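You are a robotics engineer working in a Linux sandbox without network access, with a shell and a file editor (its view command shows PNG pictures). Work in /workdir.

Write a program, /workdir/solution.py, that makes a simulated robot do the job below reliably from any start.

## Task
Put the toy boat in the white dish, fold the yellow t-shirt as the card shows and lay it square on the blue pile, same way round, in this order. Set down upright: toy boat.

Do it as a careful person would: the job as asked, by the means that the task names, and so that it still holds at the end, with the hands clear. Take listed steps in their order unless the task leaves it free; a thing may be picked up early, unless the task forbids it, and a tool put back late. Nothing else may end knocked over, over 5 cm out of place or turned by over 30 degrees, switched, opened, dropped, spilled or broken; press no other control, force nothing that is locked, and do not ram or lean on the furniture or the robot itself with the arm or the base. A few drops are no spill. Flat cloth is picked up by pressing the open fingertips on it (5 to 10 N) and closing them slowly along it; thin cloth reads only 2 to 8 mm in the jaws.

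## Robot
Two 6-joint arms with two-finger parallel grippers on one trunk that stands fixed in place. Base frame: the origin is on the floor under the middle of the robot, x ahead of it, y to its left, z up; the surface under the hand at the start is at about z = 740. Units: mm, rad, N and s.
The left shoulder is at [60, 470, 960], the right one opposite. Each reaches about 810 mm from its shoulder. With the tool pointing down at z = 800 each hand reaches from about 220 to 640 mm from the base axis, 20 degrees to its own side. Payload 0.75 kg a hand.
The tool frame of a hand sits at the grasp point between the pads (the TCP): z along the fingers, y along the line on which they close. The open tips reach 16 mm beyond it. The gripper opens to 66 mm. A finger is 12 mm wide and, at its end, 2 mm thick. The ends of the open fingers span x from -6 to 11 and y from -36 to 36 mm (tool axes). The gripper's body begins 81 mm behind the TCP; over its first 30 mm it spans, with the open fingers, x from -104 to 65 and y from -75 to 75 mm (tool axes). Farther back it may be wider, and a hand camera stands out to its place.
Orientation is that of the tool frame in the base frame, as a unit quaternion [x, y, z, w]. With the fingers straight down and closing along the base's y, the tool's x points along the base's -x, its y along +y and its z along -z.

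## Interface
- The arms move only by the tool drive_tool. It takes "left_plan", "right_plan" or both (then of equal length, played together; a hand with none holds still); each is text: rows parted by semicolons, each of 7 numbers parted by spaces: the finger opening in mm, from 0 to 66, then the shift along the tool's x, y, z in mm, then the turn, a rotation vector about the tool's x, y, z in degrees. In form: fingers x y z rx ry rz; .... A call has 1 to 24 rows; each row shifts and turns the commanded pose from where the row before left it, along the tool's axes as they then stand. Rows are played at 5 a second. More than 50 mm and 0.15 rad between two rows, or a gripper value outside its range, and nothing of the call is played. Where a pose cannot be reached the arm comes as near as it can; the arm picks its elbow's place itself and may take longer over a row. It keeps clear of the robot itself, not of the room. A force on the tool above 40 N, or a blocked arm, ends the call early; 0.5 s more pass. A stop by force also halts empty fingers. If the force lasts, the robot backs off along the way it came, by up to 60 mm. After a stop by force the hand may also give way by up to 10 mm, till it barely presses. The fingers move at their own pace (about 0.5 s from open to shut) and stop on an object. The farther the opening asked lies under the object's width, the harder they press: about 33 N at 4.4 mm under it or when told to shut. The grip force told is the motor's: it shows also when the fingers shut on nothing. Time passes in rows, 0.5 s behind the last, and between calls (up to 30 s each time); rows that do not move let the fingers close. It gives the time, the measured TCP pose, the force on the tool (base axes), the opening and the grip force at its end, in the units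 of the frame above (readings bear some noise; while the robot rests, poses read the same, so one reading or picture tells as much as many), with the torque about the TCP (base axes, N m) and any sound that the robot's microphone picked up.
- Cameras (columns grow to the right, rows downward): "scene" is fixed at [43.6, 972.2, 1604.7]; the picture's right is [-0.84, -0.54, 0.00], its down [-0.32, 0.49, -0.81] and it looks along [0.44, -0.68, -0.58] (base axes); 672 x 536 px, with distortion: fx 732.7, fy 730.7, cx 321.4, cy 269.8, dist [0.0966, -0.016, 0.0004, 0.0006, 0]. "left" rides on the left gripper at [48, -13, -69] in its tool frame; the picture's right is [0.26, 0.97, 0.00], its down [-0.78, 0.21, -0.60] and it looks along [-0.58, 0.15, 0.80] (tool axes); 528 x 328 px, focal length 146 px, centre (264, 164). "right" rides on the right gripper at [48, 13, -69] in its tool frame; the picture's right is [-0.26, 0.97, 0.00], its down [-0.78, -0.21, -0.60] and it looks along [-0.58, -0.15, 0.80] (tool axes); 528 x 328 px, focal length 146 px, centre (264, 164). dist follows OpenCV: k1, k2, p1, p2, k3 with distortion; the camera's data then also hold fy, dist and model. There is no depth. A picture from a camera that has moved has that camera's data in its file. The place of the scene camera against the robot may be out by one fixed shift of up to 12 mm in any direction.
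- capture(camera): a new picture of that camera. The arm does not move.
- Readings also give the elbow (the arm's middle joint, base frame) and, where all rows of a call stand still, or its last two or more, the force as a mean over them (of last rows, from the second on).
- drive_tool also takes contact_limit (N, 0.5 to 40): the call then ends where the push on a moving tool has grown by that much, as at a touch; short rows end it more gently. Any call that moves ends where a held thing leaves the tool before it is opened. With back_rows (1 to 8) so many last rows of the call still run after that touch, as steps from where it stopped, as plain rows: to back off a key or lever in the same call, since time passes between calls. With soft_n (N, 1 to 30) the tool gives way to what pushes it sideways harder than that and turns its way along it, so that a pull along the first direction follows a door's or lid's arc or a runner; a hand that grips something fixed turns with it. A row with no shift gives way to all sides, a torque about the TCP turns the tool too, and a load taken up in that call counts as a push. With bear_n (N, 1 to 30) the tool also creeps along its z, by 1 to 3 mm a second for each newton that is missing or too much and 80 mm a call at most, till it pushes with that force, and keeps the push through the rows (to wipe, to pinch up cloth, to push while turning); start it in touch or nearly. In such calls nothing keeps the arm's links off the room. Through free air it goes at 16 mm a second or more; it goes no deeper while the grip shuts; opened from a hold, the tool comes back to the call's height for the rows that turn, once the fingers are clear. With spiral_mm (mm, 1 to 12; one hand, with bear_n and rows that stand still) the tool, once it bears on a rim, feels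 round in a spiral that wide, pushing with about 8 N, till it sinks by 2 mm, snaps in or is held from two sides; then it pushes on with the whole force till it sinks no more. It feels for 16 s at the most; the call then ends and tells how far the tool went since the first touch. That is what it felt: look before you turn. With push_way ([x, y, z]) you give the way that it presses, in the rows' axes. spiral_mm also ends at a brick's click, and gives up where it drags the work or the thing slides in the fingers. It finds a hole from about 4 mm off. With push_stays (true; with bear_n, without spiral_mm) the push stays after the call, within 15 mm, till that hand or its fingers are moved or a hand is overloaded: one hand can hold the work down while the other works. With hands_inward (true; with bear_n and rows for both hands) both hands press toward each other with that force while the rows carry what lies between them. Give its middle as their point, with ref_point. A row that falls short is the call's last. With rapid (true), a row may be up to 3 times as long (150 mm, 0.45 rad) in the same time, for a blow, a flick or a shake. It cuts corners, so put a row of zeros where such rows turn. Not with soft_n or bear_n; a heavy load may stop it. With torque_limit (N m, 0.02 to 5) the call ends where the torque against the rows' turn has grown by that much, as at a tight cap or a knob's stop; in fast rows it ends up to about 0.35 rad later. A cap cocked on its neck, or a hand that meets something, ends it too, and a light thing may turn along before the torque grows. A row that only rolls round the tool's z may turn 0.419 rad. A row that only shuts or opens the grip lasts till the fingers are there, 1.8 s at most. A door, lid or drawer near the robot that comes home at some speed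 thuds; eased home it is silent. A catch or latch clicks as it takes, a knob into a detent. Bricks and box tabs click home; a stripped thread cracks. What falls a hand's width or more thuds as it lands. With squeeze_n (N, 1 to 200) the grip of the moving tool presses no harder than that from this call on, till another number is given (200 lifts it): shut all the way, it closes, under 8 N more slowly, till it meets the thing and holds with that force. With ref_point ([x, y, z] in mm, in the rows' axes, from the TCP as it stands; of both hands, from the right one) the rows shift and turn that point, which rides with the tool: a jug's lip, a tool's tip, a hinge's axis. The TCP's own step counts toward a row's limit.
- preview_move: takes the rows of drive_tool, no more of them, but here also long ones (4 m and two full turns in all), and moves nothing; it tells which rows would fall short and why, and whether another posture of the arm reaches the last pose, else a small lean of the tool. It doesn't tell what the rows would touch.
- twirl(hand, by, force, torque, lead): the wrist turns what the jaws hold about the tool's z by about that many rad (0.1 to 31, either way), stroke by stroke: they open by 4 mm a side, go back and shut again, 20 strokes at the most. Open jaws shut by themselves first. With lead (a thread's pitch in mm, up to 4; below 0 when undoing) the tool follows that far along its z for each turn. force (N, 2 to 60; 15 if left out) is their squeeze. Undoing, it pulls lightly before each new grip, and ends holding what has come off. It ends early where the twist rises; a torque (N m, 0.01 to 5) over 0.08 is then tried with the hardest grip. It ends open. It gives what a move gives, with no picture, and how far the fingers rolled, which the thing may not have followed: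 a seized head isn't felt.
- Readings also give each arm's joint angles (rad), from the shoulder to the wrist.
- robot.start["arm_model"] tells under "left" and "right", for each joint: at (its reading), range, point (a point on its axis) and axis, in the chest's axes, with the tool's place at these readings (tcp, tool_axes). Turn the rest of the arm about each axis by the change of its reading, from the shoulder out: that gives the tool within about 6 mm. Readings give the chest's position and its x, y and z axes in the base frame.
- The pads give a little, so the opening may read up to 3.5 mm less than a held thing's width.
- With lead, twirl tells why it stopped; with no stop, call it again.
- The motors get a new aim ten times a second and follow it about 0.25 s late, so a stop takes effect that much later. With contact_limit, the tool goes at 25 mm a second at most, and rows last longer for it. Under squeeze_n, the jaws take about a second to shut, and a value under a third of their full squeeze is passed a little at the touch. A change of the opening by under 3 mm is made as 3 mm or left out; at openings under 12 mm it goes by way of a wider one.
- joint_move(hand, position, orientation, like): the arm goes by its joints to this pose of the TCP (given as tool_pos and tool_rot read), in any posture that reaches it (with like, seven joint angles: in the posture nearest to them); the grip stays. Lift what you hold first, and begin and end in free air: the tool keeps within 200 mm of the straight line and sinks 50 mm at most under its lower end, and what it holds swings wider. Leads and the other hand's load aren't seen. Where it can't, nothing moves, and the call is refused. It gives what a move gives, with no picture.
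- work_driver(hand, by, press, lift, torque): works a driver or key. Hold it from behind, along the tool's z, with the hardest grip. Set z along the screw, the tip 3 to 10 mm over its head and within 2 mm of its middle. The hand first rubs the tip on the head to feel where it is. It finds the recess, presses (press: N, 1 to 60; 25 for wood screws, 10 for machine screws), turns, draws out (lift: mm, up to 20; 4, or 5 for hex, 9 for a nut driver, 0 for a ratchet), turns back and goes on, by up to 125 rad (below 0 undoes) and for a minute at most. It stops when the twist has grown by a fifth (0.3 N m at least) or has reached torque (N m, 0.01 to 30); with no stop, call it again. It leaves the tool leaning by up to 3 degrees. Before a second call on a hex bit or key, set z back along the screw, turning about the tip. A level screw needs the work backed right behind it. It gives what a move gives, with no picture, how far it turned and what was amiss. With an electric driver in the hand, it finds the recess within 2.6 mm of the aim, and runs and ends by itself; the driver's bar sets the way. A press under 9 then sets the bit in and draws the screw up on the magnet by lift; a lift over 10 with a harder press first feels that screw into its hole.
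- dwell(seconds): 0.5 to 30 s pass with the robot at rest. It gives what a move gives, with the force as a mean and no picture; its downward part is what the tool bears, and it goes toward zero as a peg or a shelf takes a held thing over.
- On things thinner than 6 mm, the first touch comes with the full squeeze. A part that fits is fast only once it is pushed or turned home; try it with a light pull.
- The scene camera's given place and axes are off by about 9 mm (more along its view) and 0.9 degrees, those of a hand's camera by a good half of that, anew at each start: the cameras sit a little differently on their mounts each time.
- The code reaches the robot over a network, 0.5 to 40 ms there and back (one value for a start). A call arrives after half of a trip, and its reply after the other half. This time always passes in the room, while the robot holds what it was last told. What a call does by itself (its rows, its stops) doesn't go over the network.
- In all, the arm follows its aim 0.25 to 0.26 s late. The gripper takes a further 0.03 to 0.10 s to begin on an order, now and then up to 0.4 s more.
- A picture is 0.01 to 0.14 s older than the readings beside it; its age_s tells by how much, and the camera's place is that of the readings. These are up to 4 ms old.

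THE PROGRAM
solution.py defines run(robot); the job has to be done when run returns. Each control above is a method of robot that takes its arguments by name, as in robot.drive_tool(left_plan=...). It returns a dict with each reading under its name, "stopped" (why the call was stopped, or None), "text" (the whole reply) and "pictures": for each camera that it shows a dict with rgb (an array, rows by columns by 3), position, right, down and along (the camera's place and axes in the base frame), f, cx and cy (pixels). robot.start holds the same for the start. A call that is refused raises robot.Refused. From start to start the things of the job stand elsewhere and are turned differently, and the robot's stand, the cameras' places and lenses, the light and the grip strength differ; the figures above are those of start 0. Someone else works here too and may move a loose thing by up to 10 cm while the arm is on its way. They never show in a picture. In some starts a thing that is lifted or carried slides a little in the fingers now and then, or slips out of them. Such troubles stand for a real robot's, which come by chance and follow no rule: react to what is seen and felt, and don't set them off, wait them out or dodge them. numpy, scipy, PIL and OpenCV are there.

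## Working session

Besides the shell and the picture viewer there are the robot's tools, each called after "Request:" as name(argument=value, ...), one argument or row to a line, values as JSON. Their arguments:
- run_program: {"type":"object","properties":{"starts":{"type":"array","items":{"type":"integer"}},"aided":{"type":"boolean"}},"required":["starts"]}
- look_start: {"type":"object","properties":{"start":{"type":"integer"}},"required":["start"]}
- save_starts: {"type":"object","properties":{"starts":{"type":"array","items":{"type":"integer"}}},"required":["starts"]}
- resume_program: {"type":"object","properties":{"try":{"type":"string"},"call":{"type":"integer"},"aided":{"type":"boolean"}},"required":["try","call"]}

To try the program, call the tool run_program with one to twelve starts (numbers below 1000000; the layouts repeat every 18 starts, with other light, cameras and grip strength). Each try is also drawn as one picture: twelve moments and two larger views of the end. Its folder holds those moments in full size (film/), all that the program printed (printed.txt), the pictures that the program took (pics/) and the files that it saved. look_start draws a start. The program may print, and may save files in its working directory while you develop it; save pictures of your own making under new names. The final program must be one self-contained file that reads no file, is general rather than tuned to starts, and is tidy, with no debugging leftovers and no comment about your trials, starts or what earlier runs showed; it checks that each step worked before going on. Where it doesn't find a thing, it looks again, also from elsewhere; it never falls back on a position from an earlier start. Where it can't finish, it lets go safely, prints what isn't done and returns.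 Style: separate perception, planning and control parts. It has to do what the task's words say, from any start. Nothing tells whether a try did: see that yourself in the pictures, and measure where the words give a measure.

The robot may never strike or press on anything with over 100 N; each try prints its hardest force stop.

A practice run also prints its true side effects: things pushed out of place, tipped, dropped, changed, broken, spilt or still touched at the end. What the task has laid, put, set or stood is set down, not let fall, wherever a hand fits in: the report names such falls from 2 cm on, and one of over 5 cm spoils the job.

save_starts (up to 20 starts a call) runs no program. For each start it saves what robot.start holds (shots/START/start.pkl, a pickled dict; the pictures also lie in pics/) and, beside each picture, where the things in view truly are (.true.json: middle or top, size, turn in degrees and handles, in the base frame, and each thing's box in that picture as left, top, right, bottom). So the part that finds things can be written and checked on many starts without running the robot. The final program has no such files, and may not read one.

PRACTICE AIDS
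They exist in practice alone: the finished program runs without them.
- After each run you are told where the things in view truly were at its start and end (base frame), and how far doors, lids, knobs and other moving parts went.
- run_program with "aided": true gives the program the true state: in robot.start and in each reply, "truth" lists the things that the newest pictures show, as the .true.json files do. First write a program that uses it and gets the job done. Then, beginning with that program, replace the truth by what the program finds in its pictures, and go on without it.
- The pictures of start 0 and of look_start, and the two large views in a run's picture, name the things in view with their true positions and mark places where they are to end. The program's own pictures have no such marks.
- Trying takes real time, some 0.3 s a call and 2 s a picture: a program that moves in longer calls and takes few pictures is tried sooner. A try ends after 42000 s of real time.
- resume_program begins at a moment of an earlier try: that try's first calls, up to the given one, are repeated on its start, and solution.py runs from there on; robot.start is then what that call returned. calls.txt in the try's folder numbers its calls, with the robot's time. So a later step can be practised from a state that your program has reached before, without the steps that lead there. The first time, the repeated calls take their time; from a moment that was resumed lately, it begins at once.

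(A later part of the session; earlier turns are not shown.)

```bash
cd /workdir/dev; cat src/p55_clothplan.py src/p60_job.py
```

```text
# ======================================================================================
# Planning: where the shirt is laid
# ======================================================================================

PINCH_REACH = 720.0
EDGE_INSET = 12.0
FOLD_AT = 219.0
PULL = 105.0
HEAP_AREA, OPEN_AREA = 45000.0, 86000.0
SEAM_ALLOWANCE = 6.0
SHIRT_FOOTPRINT = traced([(0, 52), (45, 135), (110, 222), (190, 195), (180, 158), (430, 156), (430, -156),
                          (180, -158), (190, -195), (110, -222), (45, -135), (0, -52)], 30)
STRIP_FOOTPRINT = traced([(15, 55), (45, 85), (430, 90), (440, 0), (430, -158), (45, -135), (15, -55)], 30)
STRIP_REACHES = [("left", (420, 70), 672), ("right", (420, -70), 695), ("right", (385, -146), 705)]


def spare_reach(hand, tips):
    """How much farther from its shoulder the hand could bring its fingertips; less so close to the trunk."""
    tips = np.asarray(tips)
    height = tips[..., 2] - TABLE_Z
    most = np.interp(height, [0, 50, 160, 260, 360, 460, 520], [722, 752, 778, 778, 768, 740, 718])
    cramped = np.maximum(270 - 0.3 * height - tips[..., 0], 0) * (tips[..., 2] < TRUNK_TOP)
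    return most - 1.7 * cramped - norm(tips[..., :2] - SHOULDER[hand][:2])


def shift_into_reach(tips):
    """The same small shift added to all of {hand: point}, so that the hands get there."""
    shift = np.zeros(3)
    for _ in range(20):
        for hand, tip in tips.items():
            spare = spare_reach(hand, tip + shift)
            shift[:2] -= 0.5 * min(spare, 0) * unit(spare_reach(hand, tip + shift + np.eye(2, 3)) - spare)
            shift[0] += max(215 - (tip + shift)[0], 0) * (tip[2] < TRUNK_TOP + 20)
    return {hand: tip + shift for hand, tip in tips.items()}


def free_table(room):
    """For each cell of the ROOM grid, how far cloth lying there is from harm."""
    return np.minimum.reduce([room.pile.distance(ROOM.xy), room.dish.distance(ROOM.xy) - 12,
                              room.card.distance(ROOM.xy) - 10, ROOM.depth(ROOM.fill(room.table)) + 30,
                              ROOM.xy[..., 0] - TRUNK_FACE])


def margins(room, origins, yaw, footprint, reaches):
    """For each origin, the room to spare round a footprint and in the (hand, point, distance) reaches."""
    spare = [ROOM.sample(free_table(room), origins[:, None] + turned(footprint, yaw), -100.0).min(axis=1)]
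    spare += [most - norm(origins + turned(point, yaw) - SHOULDER[hand][:2]) for hand, point, most in reaches]
    return -10 * np.logaddexp.reduce(-np.array(spare) / 10)


def best_frame(room, grid, yaws, footprint, reaches):
    """Of the frames with an origin on the grid and one of the yaws (degrees), the one with most to spare, and how much."""
    origins, yaws = grid.xy.reshape(-1, 2), np.radians(yaws)
    spare = np.array([margins(room, origins, yaw, footprint, reaches) for yaw in yaws])
    best_yaw, best_origin = np.unravel_index(spare.argmax(), spare.shape)
    print('best_frame', origins[best_origin], np.degrees(yaws[best_yaw]), spare.max())  #DBG
    return Frame(origins[best_origin], yaws[best_yaw]), spare.max()


def plan_open_lay(room):
    """Where a shirt that hangs from two tips first touches the table; it is laid from there along -u."""
    footprint = traced([(-350, 250), (-290, 250), (-240, 175), (-90, 175), (-90, -175), (-240, -175),
                        (-290, -250), (-350, -250)], 30)
    return best_frame(room, Grid((480, -340), (660, 0), 10), np.arange(-15, 31, 5), footprint,
                      [("left", (0, 200), 735), ("right", (0, -200), 735),
                       ("left", (-110, 150), 690), ("right", (-110, -150), 690)])[0]


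def plan_hem_swap(room):
    """Where the hem is put down so that either hand reaches either corner; u points away from the body."""
    footprint = traced([(20, 170), (20, -170), (-250, -170), (-250, 170), (20, 170)], 30)
    return best_frame(room, Grid((340, -140), (460, 60), 10), np.arange(70, 101, 5), footprint,
                      [(hand, (0, v), PINCH_REACH) for hand in HANDS for v in (-150, 150)] + [("left", (-180, 150), 750)])[0]


def plan_sleeve_grasps(cloth, room, outward, luck):
    """The two tips of the cloth that are likeliest its sleeves: sharp, far apart and away from the hem.

    A heap's longest lobe is rather the collar. Laid down, a shirt has what hung lowest farthest `outward`:
    the hem if it lies open, a sleeve if it lies doubled. `luck` varies the choice.
    """
    tips, hem, area = cloth.tips(0.06), cloth.stitched_edge(), CLOTH.area(cloth.mask)
    worth = np.array([400 * sharpness + luck() for _, _, sharpness in tips])
    points = np.array([tip for tip, _, _ in tips]).reshape(-1, 2)
    end = (cloth.points @ outward).max()
    broad = np.ptp(cloth.points[cloth.points @ outward > end - 60] @ left_of(outward)) > 165
    if len(tips) < 2:
        return None
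    if area < HEAP_AREA:
        worth[np.argmax(norm(points - cloth.points.mean(axis=0)) + worth)] -= 120
    elif broad and (area > OPEN_AREA or np.sum(hem @ outward > end - 100) > 35):
        worth -= np.interp(end - points @ outward, [130, 220], [300, 0])
    else:
        worth[np.argmax(points @ outward + worth)] += 330

    def score(pair):
        left, right = points[list(pair)]
        return worth[list(pair)].sum() + norm(left - right) + 0.1 * (left - right)[1]

    for pair in sorted(itertools.permutations(range(len(tips)), 2), key=score, reverse=True):
        grasps = {hand: off_the_things(room, Grasp(points[k] + direction(tips[k][1]) * 16, tips[k][1]))
                  for hand, k in zip(HANDS, pair)}
        if None not in grasps.values() and takeable(room, grasps):
            return grasps
    return None


def takeable(room, grasps):
    """Whether both hands can pinch at their grasps at once, without crossing."""
    apart = grasps["left"].point - grasps["right"].point
    return (all(norm(grasp.point - SHOULDER[hand][:2]) < PINCH_REACH for hand, grasp in grasps.items())
            and apart[1] > -80 and norm(apart) > 140 and pinch_poses(room, grasps, TABLE_Z) is not None)


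def fold_line(u):
    """How far from the shirt's middle its sides are folded in. The hem's half is narrower, to stay hidden."""
    return np.interp(u, [150, 420], [91, 78])


def folded_in(point, short):
    """Where a pinched point of the shirt's side has to be taken, with what the pinch and the bend use up."""
    u, v = point
    return np.array([u - 2, np.sign(v) * (fold_line(u) - 26 - 0.44 * (abs(v) - fold_line(u)) + short)])


def plan_strip(room, frame, sleeve):
    """Where to draw the shirt by its left side, so that both hands reach what the later folds need.

    A long pull is best, as it unrolls a right sleeve that lies tucked under.
    """
    shifts = Grid((-40, 0), (70, 150), 5).xy.reshape(-1, 2)
    best, best_score = frame, -np.inf
    for turn in np.radians(np.arange(-6, 11, 2)):
        pulls = shifts[(np.abs(shifts[:, 0]) <= 10 + 0.6 * shifts[:, 1]) & (shifts[:, 1] + turn * LENGTH >= 0)]
        origins, yaw = frame.world(pulls), frame.yaw + turn
        hem_down = spare_reach("left", at_height(origins + turned((40, 66), yaw), TABLE_Z + 44))
        off_dish = room.dish.distance(origins[:, None] + turned(SIDE_SEAM + (20, 0), yaw)).min(axis=1) - 8
        spares = [margins(room, origins, yaw, STRIP_FOOTPRINT, STRIP_REACHES), hem_down / 2, off_dish, (origins[:, 0] - 235) / 3]
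        score = np.minimum(spares, 0).sum(axis=0) - np.abs(pulls - (0, PULL)) @ (0.05, 0.2) - 40 * abs(turn)
        score[(origins + turned(sleeve, yaw))[:, 0] < min(212, frame.world(sleeve)[0] - 0.1)] = -np.inf
        if score.max() > best_score:
            best, best_score = Frame(origins[score.argmax()], yaw), score.max()
    print('strip', frame, frame.local(best.centre), round(np.degrees(best.yaw - frame.yaw)), round(best_score))  #DBG
    return best


def hem_path(frame, tip, yaw):
    """Points that take a pinched corner of the hem over toward the collar.

    Jaws that close across the strip leave a loop of slack, so such a hand stops earlier.
    """
    start, v = frame.local(tip)
    end = 2 * (FOLD_AT + 16 + 30 * np.cos(yaw - frame.yaw) ** 2) - start
    share, heights = np.array([0.04, 0.2, 0.45, 0.68, 0.88, 1.0]), np.array([30, 80, 112, 112, 76, 44])
    return np.column_stack([frame.world([(start + (end - start) * t, v) for t in share]), TABLE_Z + heights])


def plan_fold_grasps(cloth, package):
    """Where the hands take the package by its fold: near enough to the sides to catch the flaps as well."""
    local, grasps = package.local(cloth.points), {}
    for hand in HANDS:
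        side = -MIRROR[hand]
        v = side * (np.percentile(side * local[np.abs(local[:, 0] - package.size[0] / 2 + 45) < 15, 1], 99) - 22)
        u = local[np.abs(local[:, 1] - v) < 8, 0].max() - 19
        grasps[hand] = Grasp(package.world((u, v)), package.yaw + np.pi, package.yaw - side * np.pi / 2)
    return grasps


def laying_paths(grips):
    """For each hand, the (u, v, height) on the pile that lay the hanging package down taut, collar first.

    `grips` tells how far from the collar, and how far to the left of its middle, each hand holds it.
    The fingers open on the way to the last point.
    """
    collar = 36 + np.mean([length for length, _ in grips.values()]) / 2
    paths = {}
    for hand, (length, v) in grips.items():
        first, last = collar - 9, collar - length
        paths[hand] = np.array([(first + 6, v, length + 36), (first, v, length + 4), ((first + last) / 2, v, length / 2 + 12),
                                (last + 16, v, 44), (last, v, 20), (last - 16, v, 22)])
    return paths


def over_pile(pile, points):
    return np.concatenate([pile.world(points[..., :2]), PILE_TOP + points[..., 2:]], axis=-1)


def plan_pile_place(pile, paths):
    """The pile, shifted to its right as far as it takes for both hands to follow their paths over it."""
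    for aside in np.arange(0.0, 240.0, 4.0):
        place = pile._replace(centre=pile.world((0, -aside)))
        if all(spare_reach(hand, over_pile(place, path)).min() >= 0 for hand, path in paths.items()):
            return place
    raise Trouble("the pile is out of reach")


def pushing_poses(pile, place):
    """First and last pose of two spread fingertips that push the pile sideways to a place, and square with it."""
    way = np.sign(pile.local(place.centre)[1])
    axes = tool_axes(place.yaw - np.pi / 2, -0.35 * way)
    touch = -way * (pile.size[1] / 2 + 11)
    return [tip_pose(at_height(point, TABLE_Z + 13), axes)
            for point in (pile.world((4, touch - 26 * way)), place.world((4, touch + 4 * way)))]


def flaws(package, cloth, pile):
    """In which ways a shirt on the pile is not folded neatly."""
    emblem = package.local(cloth.emblem)
    checks = {"it is not the size of the others": np.abs(package.size - pile.size - SEAM_ALLOWANCE).max() < 21,
              "something sticks out": package.distance(cloth.points).max() < 14,
              "its front is not on top, in the middle": len(emblem) > 20 and emblem[:, 0].mean() < 0
              and abs(emblem[:, 1].mean()) < 20,
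              "it doesn't lie square on the pile": misplacement(package, pile) < 19}
    print('  size', package.size - pile.size - SEAM_ALLOWANCE, 'out', package.distance(cloth.points).max(), 'emblem', len(emblem), emblem.mean(axis=0) if len(emblem) else None, 'crease', cloth.creasing(package.world(Grid((-10, -60), (60, 60), 4).xy.reshape(-1, 2))))  #DBG
    return [flaw for flaw, passed in checks.items() if not passed]


def misplacement(package, pile):
    """How far the package's corners are at most from where they would be if it lay square on the pile."""
    return np.abs(pile.local(package.corners()) - pile.local(pile._replace(size=package.size).corners())).max()


def plan_flat_lay(room):
    """The shirt's frame for folding: the hands must reach its hem, also once it has been drawn to the left."""
    def plan(pull):
        offset = pull * direction(1.3)
        return best_frame(room, Grid((200, -420), (330, -200), 6), np.arange(16, 44, 3),
                          np.vstack([SHIRT_FOOTPRINT, STRIP_FOOTPRINT + offset]),
                          [("left", (10, 146), 725), ("left", (415, 140), PINCH_REACH), ("right", (420, -146), PINCH_REACH)]
                          + [(hand, offset + point, most + 25) for hand, point, most in STRIP_REACHES])

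    return max(map(plan, (110, 80, 50)), key=lambda option: min(option[1], 5))[0]


# ======================================================================================
# The job: looking round
# ======================================================================================

# x, distance to the hand's own side, z, then yaw, lean and its azimuth in degrees inward
SURVEY_VIEWS = [(330, 170, 1090, 0, 8, 0), (400, 170, 1090, 10, 35, 10), (340, 160, 960, -30, 35, -5),
                (460, 190, 970, 45, 25, 50), (400, 320, 1100, 55, 35, 60), (310, 290, 990, 85, 25, 40),
                (400, 350, 950, 15, 35, 45), (340, 410, 1110, 0, 15, 0), (450, 250, 1060, -25, 25, 10),
                (250, 170, 1070, 10, 0, 0)]
SURVEY_SHIFTS = [(0, 0, 0), (35, 50, 30), (20, -50, 60)]
TRAVEL_STEP = 75.0


def survey_pose(hand, view):
    x, side, z, *angles = view
    yaw, lean, toward = np.radians(angles)
    return Pose(np.array([x, -MIRROR[hand] * side, z], float),
                tool_axes(MIRROR[hand] * yaw, lean, MIRROR[hand] * toward))


def parked(hand):
    return survey_pose(hand, (330, 370, 1000, 15, 0, 0))


class Bench:
    """The robot at its table: arms, cameras and what stands where."""

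    def __init__(self, robot):
        self.arms = Arms(robot)
        self.eyes = self.room = None
        self.busy = set()

    def survey(self):
        """Calibrates arms and cameras on a round of pictures, and finds the things in them."""
        arms = self.arms
        for hand in HANDS:
            arms.anchor(hand, survey_pose(hand, SURVEY_VIEWS[0]))
        for shift in SURVEY_SHIFTS:
            shots = []
            for view in SURVEY_VIEWS:
                arms.go({hand: moved(survey_pose(hand, view), np.array(shift)) for hand in HANDS})
                shots += [arms.capture(hand) for hand in HANDS]
            matches = Matches(shots)
            errors, agreeing = calibrate(matches)
            if agreeing >= 200:
                arms.set_offsets({hand: errors[hand][:6] for hand in HANDS})
                self.eyes = Eyes(arms, shots, errors)
                self.dump = (shots, errors, matches.points())  #DBG
                self.room = find_room(shots, matches.points())
                if self.room is not None:
                    return shots
        raise Trouble("the table, the card, the pile or the dish can't be made out")

    def travel(self, poses, grips={}):
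        """Takes empty hands to new poses, high enough over the things; the other hand makes room."""
        arms, poses = self.arms, dict(poses)
        for hand in list(poses):
            if other(hand) not in set(poses) | self.busy and norm(arms.goal[other(hand)].p - poses[hand].p) < 420:
                poses[other(hand)] = parked(other(hand))
        for hand in arms.adrift & set(poses):
            arms.move(Leg({hand: moved(arms.goal[hand], UP * max(TABLE_Z + 150 - arms.goal[hand].p[2], 0))}))
            arms.anchor(hand, arms.goal[hand])
        try:
            self._hop(poses, grips)
        except OutOfReach:
            self._hop({hand: parked(hand) for hand in poses}, {})
            self._hop(poses, grips)

    def _hop(self, poses, grips):
        arms, legs = self.arms, []
        for share in (0.15, 0.85):
            via = {}
            for hand, pose in poses.items():
                between = blend(arms.goal[hand], pose, share)
                floor = TABLE_Z + min(125, 30 + 0.6 * norm((pose.p - arms.goal[hand].p)[:2]))
                via[hand] = moved(between, UP * max(floor - between.p[2], 0))
            legs.append(Leg(via, grips if share > 0.5 else {}, TRAVEL_STEP))
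        arms.move(*legs, Leg(poses, step=40), Leg())

    def look(self, targets, distance, yaw=None):
        """One picture for each hand and its target."""
        self.travel({hand: view_pose(hand, target, distance, yaw) for hand, target in targets.items()},
                    dict.fromkeys(targets, OPEN))
        return [self.eyes.shoot(hand) for hand in targets]

    def withdraw(self):
        self.travel({hand: parked(hand) for hand in HANDS}, dict.fromkeys(HANDS, OPEN))


def nearest_hand(point):
    return min(HANDS, key=lambda hand: norm(point[:2] - SHOULDER[hand][:2]))


# ======================================================================================
# The job: the boat
# ======================================================================================

SEARCH_SPOTS = [(450, -250), (450, 0), (450, 250), (560, -350), (600, -100), (600, 200), (300, -150), (400, -500)]


class BoatJob:
    """Stands the boat in the dish; where one hand can't reach both, the other takes over on the way."""

    def __init__(self, bench, shots):
        self.bench, self.arms = bench, bench.arms
        self.shirt = find_yellow(shots, bench.room, TABLE_Z + 25)
        boat = find_boat(shots, BENCH, DECK_Z)
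        self.near = boat.centre if boat else np.array(SEARCH_SPOTS[0])

    def locate(self, name, find, near, distance):
        """Measures a thing from close above; if it isn't near, looks all over the table for it."""
        spots, target, close = iter([near, *np.array(SEARCH_SPOTS)]), near, True
        for _ in range(14):
            shots = self.bench.look({nearest_hand(target): at_height(target, DECK_Z)}, distance if close else 380)
            thing = find(shots, Grid.around(target, 150, 1.25) if close else BENCH)
            if thing and close and norm(thing.centre - target) < 40:
                return thing
            target, close = thing.centre if thing else next(spots, None), thing is not None
            if target is None:
                break
        raise Trouble(f"the {name} can't be found")

    def locate_dish(self):
        room = self.bench.room
        dish = self.locate("dish", lambda shots, grid: find_dish(shots, grid, [room.card, room.pile]), room.dish.centre, 290)
        print('dish', dish, DBG.R.truth.get('white dish', {}).get('centre'))  #DBG
        self.bench.room = room._replace(dish=dish)

    def locate_boat(self):
        boat = self.locate("boat", lambda shots, grid: find_boat(shots, grid, DECK_Z), self.near, 220)
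        print('boat', boat, DBG.R.truth.get('toy boat', {}).get('centre'))  #DBG
        self.near = boat.centre
        return boat

    def take(self, hand, pose):
        arms = self.arms
        self.bench.travel({hand: moved(pose, UP * 40)}, {hand: 52.0})
        arms.move(Leg({hand: moved(pose, UP * 6)}, step=20))
        arms.settle([hand])
        arms.move(Leg({hand: pose}), Leg(grips={hand: SHUT}), squeeze_n=20)
        print('grip', arms.opening[hand], arms.tip(hand) - tip_of(pose))  #DBG
        if arms.opening[hand] < 12:
            raise Mishap("the fingers missed the boat")

    def bring(self, hand, start, end):
        """Carries the boat low over the table, to just above where it is to stand."""
        route = low_route(tip_of(start)[:2], tip_of(end)[:2], obstacle_heights(self.bench.room, self.shirt))
        joints = np.linspace(inverse(hand, start), inverse(hand, end), len(route))
        held = self.arms.move(*(Leg({hand: tip_pose([x, y, TABLE_Z + 8 + lift], forward(hand, q).R)}, step=35)
                                for q, (x, y, lift) in zip(joints, route)), Leg())
        self.near = self.arms.tip(hand)[:2]
        if not held or self.arms.opening[hand] < 12:
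            raise Mishap("the boat slipped or the move was cut short")

    def set_down(self, hand, pose):
        arms = self.arms
        arms.move(Leg({hand: moved(pose, UP * 12)}, step=20))
        arms.settle([hand])
        arms.move(Leg({hand: moved(pose, -UP * 2)}, step=7), Leg())
        print('down', arms.opening[hand], arms.tip(hand) - tip_of(pose), arms.force[hand])  #DBG

    def let_go(self, hand):
        """Opens the fingers, once whatever they still hold is down."""
        arms = self.arms
        if 12 < arms.opening[hand] < 45 and arms.tip(hand)[2] > TABLE_Z + 30:
            arms.move(Leg({hand: moved(arms.goal[hand], UP * (TABLE_Z + 10 - arms.tip(hand)[2]))}, step=8), contact_limit=6)
        arms.move(Leg(grips={hand: 46.0}), Leg(), Leg({hand: moved(arms.goal[hand], UP * 70)}, step=25), squeeze_n=200)

    def carry(self, hand, take, stand):
        dish = self.bench.room.dish
        self.take(hand, take)
        self.bring(hand, take, stand)
        if dish.distance(tip_of(stand)) < 0 and not rim_shows(self.bench.eyes.shoot(hand), dish):
            print("The dish has been moved.")
            self.bring(hand, stand, take)
            stand = take
        self.set_down(hand, stand)

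    def run(self):
        for _ in range(10):
            self.locate_dish()
            boat, room = self.locate_boat(), self.bench.room
            if room.dish.distance(boat.corners()).max() < -3:
                return
            plan = plan_boat(room, self.shirt, boat)
            if plan is None:
                raise Trouble("the boat or the dish is out of reach")
            try:
                self.carry(*plan)
            except Mishap as mishap:
                print("Trying again:", mishap)
            self.let_go(plan.hand)
        raise Trouble("the boat is not in the dish")
```

```bash
cd /workdir/dev; cat src/p70_cloth.py src/p75_spread.py src/p80_fold.py
```

```text
# ======================================================================================
# The job: handling cloth
# ======================================================================================

MIDDLE = np.array([400.0, -120.0])


class ClothHands:
    """Pinches, carries and lets go of cloth with one hand or both.

    `tips` and `axes` hold where the last planned leg leaves each hand that grips the cloth.
    """

    def __init__(self, bench):
        self.bench, self.arms = bench, bench.arms
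        self.tips, self.axes = {}, {}

    def _press_and_shut(self, poses, opening, firmly):
        """Presses the open fingertips on the cloth and shuts them; leaning ones slide ahead as they press."""
        arms = self.arms
        poses = {hand: moved(pose, at_height(pose.R[:, 2], 0) * -15) for hand, pose in poses.items()}
        self.bench.travel({h: moved(pose, UP * 45) for h, pose in poses.items()}, dict.fromkeys(poses, opening))
        arms.move(Leg({h: moved(pose, UP * 16) for h, pose in poses.items()}, step=15))
        if any(arms.tip(hand)[2] > tip_of(pose)[2] + 32 for hand, pose in poses.items()):
            raise Mishap("something is in the fingers' way")
        arms.settle(list(poses), tries=1)
        arms.move(Leg({h: moved(pose, -UP * 2) for h, pose in poses.items()}, step=9))
        arms.move(Leg(grips=dict.fromkeys(poses, opening), rows=4), bear_n=10.0 if firmly else 7.0)
        t0 = arms.time  #DBG
        steps = np.linspace(opening, SHUT, int(np.ceil(opening / (6 if firmly else 9))) + 1)[1:]
        easing = 0.4 if firmly else 1.1
        arms.move(*(Leg({h: moved(pose, UP * (easing * k - 1)) for h, pose in poses.items()}, dict.fromkeys(poses, grip))
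                    for k, grip in enumerate([*steps, SHUT])))
        print('  shut %.1f' % (arms.time - t0), *[(h, arms.opening[h], arms.robot.last[h + '_grasp_force'], tip_of(poses[h]), arms.tip(h) - tip_of(poses[h]), round(np.degrees(yaw_of(poses[h].R))), round(np.degrees(np.arccos(-poses[h].R[2, 2])))) for h in poses], 'FIRM' * firmly)  #DBG
        for hand in poses:
            arms.book_creep(hand)
            self.tips[hand], self.axes[hand] = tip_of(arms.goal[hand]), arms.goal[hand].R
        self.bench.busy = set(self.tips)

    def pinch(self, grasps, opening=32.0, z=TABLE_Z):
        """Pinches up cloth with each hand at its grasp; one that stays empty tries harder, and a little elsewhere."""
        for inset, turn in ((0.0, 0.0), (10.0, 0.5), (22.0, -0.5)):
            todo = {hand: inside(grasp._replace(inward=grasp.inward + turn), inset)
                    for hand, grasp in grasps.items() if hand not in self.tips}
            poses = pinch_poses(self.bench.room, todo, z, {hand: self.arms.goal[hand] for hand in self.tips})
            if poses is None and len(todo) == 2:
                return self._pinch_in_turn(grasps, opening)
            if poses is None:
                raise Mishap("the cloth is out of reach")
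            self._press_and_shut(poses, min(opening + inset, OPEN), firmly=inset > 0)
            empty = [hand for hand in poses if self.arms.opening[hand] < 1.0]
            if not empty:
                return
            self.release(empty)
        raise Mishap("the fingers don't catch the cloth")

    def _pinch_in_turn(self, grasps, opening):
        """For grasps close together: the right hand takes hold first, then leans out of the left one's way."""
        self.pinch({"right": grasps["right"]}, opening)
        toward = heading(grasps["left"].point - grasps["right"].point)
        self.axes["right"] = leaned(self.arms.goal["right"], 0.55, toward).R
        self.carry(self.shift(UP * 20, 15))
        self.pinch({"left": grasps["left"]}, opening)

    def leg(self, tips, step=30.0):
        """Takes the fingertips straight to {hand: point}."""
        self.tips.update(tips)
        return [Leg({hand: tip_pose(tip, self.axes[hand]) for hand, tip in tips.items()}, step=step)]

    def shift(self, by, step=30.0):
        return self.leg({hand: tip + by for hand, tip in self.tips.items()}, step)

    def span(self):
        return norm(self.tips["left"] - self.tips["right"])

    def lift_apart(self, height, span):
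        """Raises both hands and draws them at least `span` apart."""
        out = unit(self.tips["left"] - self.tips["right"]) * max(span - self.span(), 0) / 2
        return self.leg(shift_into_reach({hand: tip + UP * height - MIRROR[hand] * out for hand, tip in self.tips.items()}))

    def arc(self, ends, heights, end_z):
        """Takes the fingertips to {hand: place} on half an ellipse each, as a page is turned."""
        starts, legs = {hand: self.tips[hand] for hand in ends}, []
        self.axes = {hand: tool_axes(yaw_of(self.axes[hand])) for hand in ends}
        for angle in np.linspace(0, np.pi, 7)[1:]:
            share, tips = (1 - np.cos(angle)) / 2, {}
            for hand, start in starts.items():
                z = np.interp(angle, [0, np.pi / 2], [TABLE_Z + 5, end_z]) + heights[hand] * np.sin(angle)
                tips[hand] = at_height(start[:2] * (1 - share) + ends[hand] * share, max(z, start[2]) if share < 0.6 else z)
            legs += self.leg(tips, 22)
        return legs

    def pair(self, frame, u, span, z, step, upright=False):
        """Takes both hands to either side of a frame's axis, turning them about their middle."""
        middle, apart = (self.tips["left"] + self.tips["right"]) / 2, self.tips["left"] - self.tips["right"]
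        turn = wrap(frame.yaw + np.pi / 2 - heading(apart))
        pieces, legs = int(abs(turn) / 0.35) + 1, []
        for t in np.arange(1, pieces + 1) / pieces:
            half = at_height(direction(heading(apart) + turn * t), 0) * (norm(apart) * (1 - t) + span * t) / 2
            centre = middle * (1 - t) + at_height(frame.world((u, 0)), z) * t
            tips = shift_into_reach({"left": centre + half, "right": centre - half})
            for hand in HANDS:
                self.axes[hand] = rot_z(turn / pieces) @ self.axes[hand]
                if upright:
                    natural = azimuth(hand, tips[hand])
                    self.axes[hand] = tool_axes(natural + np.clip(wrap(yaw_of(self.axes[hand]) - natural), -0.9, 0.9))
            legs += self.leg(tips, step)
        return legs

    def carry(self, *ways):
        """Plays lists of legs and checks that the cloth is still held."""
        if not self.arms.move(*itertools.chain(*ways)) or any(self.arms.opening[hand] < 0.6 for hand in self.tips):
            raise Mishap("the cloth slipped or the move was cut short")

    def release(self, hands=None, opening=28.0, away={}):
        """Opens the fingers and lifts them off, first a little way aside if `away` says so."""
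        arms, hands = self.arms, hands or list(self.tips)
        if not hands:
            return
        aside = {hand: moved(arms.goal[hand], at_height(away.get(hand, (0, 0)), 0)) for hand in hands}
        arms.move(Leg(grips=dict.fromkeys(hands, opening)), Leg(),
                  *(Leg({hand: moved(aside[hand], UP * rise) for hand in hands}, step=step) for rise, step in ((6, 15), (70, 32))))
        for hand in hands:
            del self.tips[hand]
        self.bench.busy = set(self.tips)

    def slide_off(self, tips):
        """Opens the fingers on the way to {hand: point}, so that the rear ones stay still and push up no pleat."""
        starts, legs = dict(self.tips), []
        for share, opening in ((0.25, SHUT), (0.5, 16.0), (0.75, 24.0), (1.0, 32.0), (1.0, 40.0)):
            (leg,) = self.leg({hand: starts[hand] + (tip - starts[hand]) * share for hand, tip in tips.items()})
            legs.append(leg._replace(grips=dict.fromkeys(tips, opening)))
        self.arms.move(*legs)
        self.release(opening=40)

    def put_down(self):
        """Lets go of whatever is held; cloth that hangs is first lowered onto the middle of the table."""
        arms = self.arms
        holding = [hand for hand in self.tips if arms.opening[hand] > 0.6 and arms.tip(hand)[2] > TABLE_Z + 130]
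        if holding:
            hand = holding[0]
            if other(hand) in self.tips:
                self.release([other(hand)])
            self.bench.travel({other(hand): parked(other(hand))})
            self.axes[hand] = tool_axes(azimuth(hand, MIDDLE))
            arms.move(*self.leg({hand: at_height(MIDDLE + (0, -60), max(arms.tip(hand)[2], TABLE_Z + 300))}),
                      *self.leg({hand: at_height(MIDDLE + (0, 60), TABLE_Z + 50)}))
        self.release()


# ======================================================================================
# The job: spreading the shirt out
# ======================================================================================

HEM_SPAN = 2 * HALF_WIDTH - 24
FREE_SPAN = 272.0
ROUNDS = 16


class Spreader:
    """Turns a heap into a shirt that lies flat and face down.

    Stretched between two of its tips and laid down, the shirt soon shows its hem.
    Held by the hem's corners, it hangs open.
    """

    def __init__(self, bench, hands):
        self.bench, self.hands, self.arms = bench, hands, bench.arms
        self.flat = plan_flat_lay(bench.room)
        self.tried = []

    def overview(self):
        shots = []
        for x in (275, 505):
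            shots += self.bench.look({"left": (x, 40, TABLE_Z), "right": (x, -280, TABLE_Z)}, 400, 0.0)
        return Cloth(shots, self.bench.room, TABLE_Z + 5)

    def hang(self, frame, u, span, height, step):
        return self.hands.pair(frame, u, span, TABLE_Z + height, step, upright=True)

    def stretch(self, frame, u, height):
        """Draws the hands apart until the cloth between them holds them back; gives that distance."""
        hands, arms = self.hands, self.arms
        span = max(hands.span(), FREE_SPAN)
        hands.carry(hands.lift_apart(100, span), self.hang(frame, u, span, height, 44))
        while span < 560 and span - norm(arms.tip("left") - arms.tip("right")) < 42:
            span += 30
            hands.carry(self.hang(frame, u, span, height, 30))
            print('   stretch %.0f %.0f' % (span, norm(arms.tip("left") - arms.tip("right"))))  #DBG
        return norm(arms.tip("left") - arms.tip("right"))

    def open_up(self, cloth):
        """Stretches the shirt between its likely sleeves and lays it down toward the robot."""
        hands, frame = self.hands, plan_open_lay(self.bench.room)
        grasps = plan_sleeve_grasps(cloth, self.bench.room, self.tried)
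        if grasps is None:
            raise Trouble("the shirt is out of reach")
        DBG.show('tips', cloth, [g.point for g in grasps.values()], [cloth.stitched_edge()])  #DBG
        self.tried.append([grasp.point for grasp in grasps.values()])
        hands.pinch(grasps)
        span = self.stretch(frame, -150, 460)
        DBG.scene('stretch')  #DBG
        hands.carry(*(self.hang(frame, u, max(span - slack, FREE_SPAN), height, step)
                      for u, height, slack, step in ((-10, 440, 0, 30), (0, 405, 0, 12), (-270, 130, 0, 42), (-350, 40, 30, 36))))
        self.tried = [[tip[:2] for tip in hands.tips.values()]]
        hands.release()

    def lay_flat(self, grasps):
        """Lets the shirt hang from its hem and lays it on the table, collar first."""
        hands, frame = self.hands, self.flat
        hands.pinch(grasps)
        apart = norm(grasps["left"].point - grasps["right"].point)
        span = np.clip(HEM_SPAN - 10, apart, 1.25 * apart) + 4
        hands.carry(hands.shift(UP * 70), self.hang(frame, 170, span, 380, 40),
                    self.hang(frame, 10, span, 465, 36), self.hang(frame, -10, span, 450, 12))
        DBG.scene('hem')  #DBG
        hands.carry(*(self.hang(frame, u, span, height, step)
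                      for u, height, step in ((-5, 430, 20), (365, 40, 36), (390, 25, 25), (415, 7, 20))))
        hands.release(opening=24, away={hand: turned((8, -8 * MIRROR[hand]), frame.yaw) for hand in HANDS})

    def swap_hem(self, grasps):
        """Turns the hem to where each hand reaches the other's corner; gives those grasps."""
        hands, frame = self.hands, plan_hem_swap(self.bench.room)
        hands.pinch(grasps)
        hands.carry(hands.shift(UP * 70), self.hang(frame, -180, HEM_SPAN, 220, 40),
                    self.hang(frame, -25, HEM_SPAN, 35, 36), self.hang(frame, 0, HEM_SPAN, 10, 20))
        hands.release(opening=24)
        return hem_grasps(self.overview(), self.bench.room, Frame(frame.world((14 - LENGTH, 0)), frame.yaw), True)

    def run(self):
        """Gives the frame of the shirt once it lies ready for folding."""
        hangs, laid = 0, None
        for _ in range(ROUNDS):
            cloth = self.overview()
            face_up, whole = cloth.printed > 1200, cloth.fit(FLAT_OUTLINE, self.flat)
            print('whole', whole, round(cloth.agreement(FLAT_OUTLINE, whole), 2), near_frame(whole, self.flat))  #DBG
            if not face_up and cloth.agreement(FLAT_OUTLINE, whole) > 0.8 and near_frame(whole, self.flat):
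                DBG.show('flat', cloth, [], [whole.world(FLAT_OUTLINE)])  #DBG
                return whole
            frame, laid = cloth.fitted_hem() or cloth.stitched_hem() or laid, None
            print('hem fit', 'F' if cloth.fitted_hem() else 'S' if frame else '-', frame, 'print', cloth.printed)  #DBG
            try:
                if frame and hangs < 3:
                    hangs += 1
                    grasps = hem_grasps(cloth, self.bench.room, frame, face_up)
                    DBG.show('hem', cloth, [g.point for g in grasps.values()], [frame.world(HEM_END)])  #DBG
                    if not takeable(self.bench.room, grasps):
                        grasps = self.swap_hem({other(hand): grasp for hand, grasp in grasps.items()})
                    self.lay_flat(grasps)
                    laid = self.flat
                else:
                    hangs = 0
                    self.open_up(cloth)
            except Mishap as mishap:
                print("Looking at the shirt again:", mishap)
                self.hands.put_down()
        raise Trouble("the shirt would not lie flat")


def hem_grasps(cloth, room, frame, face_up):
    """The hem's corners, each for the hand that has to hold it if the shirt is to be laid face down."""
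    grasps = {}
    for hand in HANDS:
        side = MIRROR[hand] if face_up else -MIRROR[hand]
        outward = frame.yaw + side * np.pi / 4
        near = norm(cloth.points - frame.world((LENGTH, side * HALF_WIDTH))) < 110
        if near.any():
            grasps[hand] = off_the_things(room, Grasp(cloth.farthest(direction(outward), near, 24), outward + np.pi))
        if grasps.get(hand) is None:
            raise Mishap("a corner of the hem can't be taken")
    return grasps


def near_frame(frame, wanted):
    ends = [(0, 0), (LENGTH, 0)]
    return norm(frame.world(ends) - wanted.world(ends)).max() < 55


# ======================================================================================
# The job: folding the shirt
# ======================================================================================

HANDS_APART = 126.0
STRIP_SIDE = np.array([(u, fold_line(u)) for u in range(60, 401, 20)])
STRIP_ENDS = np.vstack([COLLAR, HEM[np.abs(HEM[:, 1]) < 60]])
RIGHT_OUTLINE = np.vstack([STRIP_ENDS, mirrored(SHOULDER_SEAM), mirrored(SIDE_SEAM)])
LEFT_OUTLINE = np.vstack([STRIP_ENDS, STRIP_SIDE])
STRIP_OUTLINE = np.vstack([LEFT_OUTLINE, mirrored(STRIP_SIDE)])


class Folder:
    """Folds the face-down shirt: both sides in, then the hem to the collar. Side 1 is left, -1 right."""

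    def __init__(self, bench, hands, frame):
        self.bench, self.hands, self.frame = bench, hands, frame
        self.cloth = None

    def view(self, u):
        return self.bench.look({"right": at_height(self.frame.world((u, 0)), TABLE_Z)}, 400, self.frame.yaw)

    def look(self, outline):
        """Sees the cloth afresh, and finds the shirt's frame by the part of its outline that should show."""
        self.cloth = Cloth(self.view(90) + self.view(340), self.bench.room, TABLE_Z + 10)
        self.frame = self.cloth.fit(outline, self.frame)
        print('frame', self.frame.centre, round(np.degrees(self.frame.yaw), 1), round(self.cloth.agreement(outline, self.frame), 2), ' '.join('%d:%d/%d' % (u, self.cloth.edge(self.frame, u, 1), self.cloth.edge(self.frame, u, -1)) for u in range(40, 440, 40)))  #DBG
        DBG.show('fold', self.cloth, [], [self.frame.world(outline), self.frame.world(STRIP_OUTLINE)])  #DBG
        if self.cloth.agreement(outline, self.frame, 18.0) < 0.6:
            raise Mishap("the shirt has lost its shape")

    def corner(self, side):
        return self.frame.local(self.cloth.farthest(turned((1, side), self.frame.yaw), band=26))

    def sleeve(self, side):
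        """The outermost place on a sleeve that the fingers can get at."""
        cloth, room = self.cloth, self.bench.room
        rim = cloth.points[(np.abs(cloth.depth(cloth.points) - 12) < 2) & (cloth.points[:, 0] > 215)
                           & (room.pile.distance(cloth.points) > 36)]
        local = self.frame.local(rim)
        return local[np.argmax(side * local[:, 1] - 0.012 * (local[:, 0] - 130) ** 2)]

    def bulge(self, side, first, last):
        """How far the cloth sticks out most over a fold line between two u, and where to take it there."""
        over, u = max((self.cloth.edge(self.frame, u, side) - fold_line(u), u) for u in range(first, last + 1, 15))
        return over, np.array([u, side * (fold_line(u) + over - EDGE_INSET)])

    def seam(self, side, u):
        return np.array([u, side * (self.cloth.edge(self.frame, u, side) - EDGE_INSET)])

    def turn_in(self, points, onto=None, short=0.0):
        """Folds one side over, holding it at {hand: point}; the shirt is first drawn `onto` a new frame."""
        hands, frame, room = self.hands, self.frame, self.bench.room
        side = np.sign(next(iter(points.values()))[1])
        hands.pinch({hand: Grasp(frame.world(point), frame.yaw - side * np.pi / 2) for hand, point in points.items()})
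        if onto is not None:
            self.frame = frame = onto
            ends = {hand: frame.world(point - (0, 6)) for hand, point in points.items()}
            high = min(thing.distance(end) for thing in (room.pile, room.dish) for end in ends.values()) < 26
            hands.carry(hands.shift(UP * (55 if high else 15), 20),
                        hands.leg({hand: at_height(end, TABLE_Z + (62 if high else 25)) for hand, end in ends.items()}, 16))
        ends = {hand: frame.world(folded_in(point, short)) for hand, point in points.items()}
        print('turn in', points, {hand: folded_in(point, short) for hand, point in points.items()})  #DBG
        heights = {hand: max(0.72 * (abs(v) - fold_line(u)), 45) for hand, (u, v) in points.items()}
        hands.carry(hands.arc(ends, heights, TABLE_Z + 13))
        hands.release(opening=24, away=dict.fromkeys(points, turned((0, -10 * side), frame.yaw)))

    def sides(self):
        """The left side with both hands; the right, which only the right hand reaches, in two goes."""
        self.look(FLAT_OUTLINE)
        sleeve = self.sleeve(1)
        self.turn_in({"right": sleeve, "left": self.corner(1)}, plan_strip(self.bench.room, self.frame, sleeve))
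        self.look(RIGHT_OUTLINE)
        if DBG.variant == 2: self.turn_in({"right": self.sleeve(-1)}); self.look(LEFT_OUTLINE); return self.turn_in({"right": self.seam(-1, 375)}, short=3)  #DBG
        self.turn_in({"right": self.seam(-1, (350, 385)[DBG.variant])}, short=3)
        self.look(LEFT_OUTLINE)
        self.turn_in({"right": self.sleeve(-1)})

    def trim(self):
        """Rolls in what still sticks out over a fold line."""
        self.look(STRIP_OUTLINE)
        for _ in range(3):
            over, point = max((self.bulge(side, 70, 415) for side in (1, -1)), key=lambda bulge: bulge[0])
            if over < 20:
                return
            print('trim', over, point)  #DBG
            self.turn_in({nearest_hand(self.frame.world(folded_in(point, 0))): point})
            self.look(STRIP_OUTLINE)

    def hem(self):
        """Rolls the hem's half over the collar's, low and taut so that it lies down smooth."""
        hands, frame = self.hands, self.frame
        corners = {"left": self.corner(1), "right": self.corner(-1)}
        wider = max(HANDS_APART - (corners["left"] - corners["right"])[1], 0) / 2
        corners = {hand: corner - (0, MIRROR[hand] * wider) for hand, corner in corners.items()}
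        print('hem', corners)  #DBG
        hands.pinch({hand: Grasp(frame.world(corners[hand]), frame.yaw + np.pi, frame.yaw + MIRROR[hand] * 1.2)
                     for hand in HANDS}, 36)
        paths = {hand: hem_path(frame, hands.tips[hand], yaw_of(hands.axes[hand])) for hand in HANDS}
        hands.carry(*(hands.leg(shift_into_reach({hand: paths[hand][k] for hand in HANDS}), step)
                      for k, step in enumerate((15, 25, 25, 25, 20, 12))))
        DBG.scene('hemdown')  #DBG
        hands.release(opening=24, away=dict.fromkeys(HANDS, turned((-8, 0), frame.yaw)))

    def package(self):
        """The folded shirt's box, which points from the collar to the fold, and the grasps to lift it by."""
        cloth = Cloth(self.view(50) + self.view(150), self.bench.room, TABLE_Z + 16)
        box = folded_box(cloth.mask, self.frame.yaw)
        grasps = plan_fold_grasps(cloth, box)
        print('package', box, round(np.degrees(box.yaw - self.frame.yaw), 1), [self.frame.local(g.point) for g in grasps.values()])  #DBG
        DBG.show('package', cloth, [g.point for g in grasps.values()], [traced(np.vstack([box.corners(), box.corners()[:1]]))])  #DBG
        if np.abs(box.size - self.bench.room.pile.size - (-15, 10)).max() > 45:
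            raise Mishap("the shirt has not folded to the right size")
        return box, grasps, {hand: (self.frame.local(grasp.point)[0] - 3, box.local(grasp.point)[1] - 4 * MIRROR[hand])
                             for hand, grasp in grasps.items()}

    def run(self):
        self.sides()
        self.trim()
        self.hem()
        return self.package()
```

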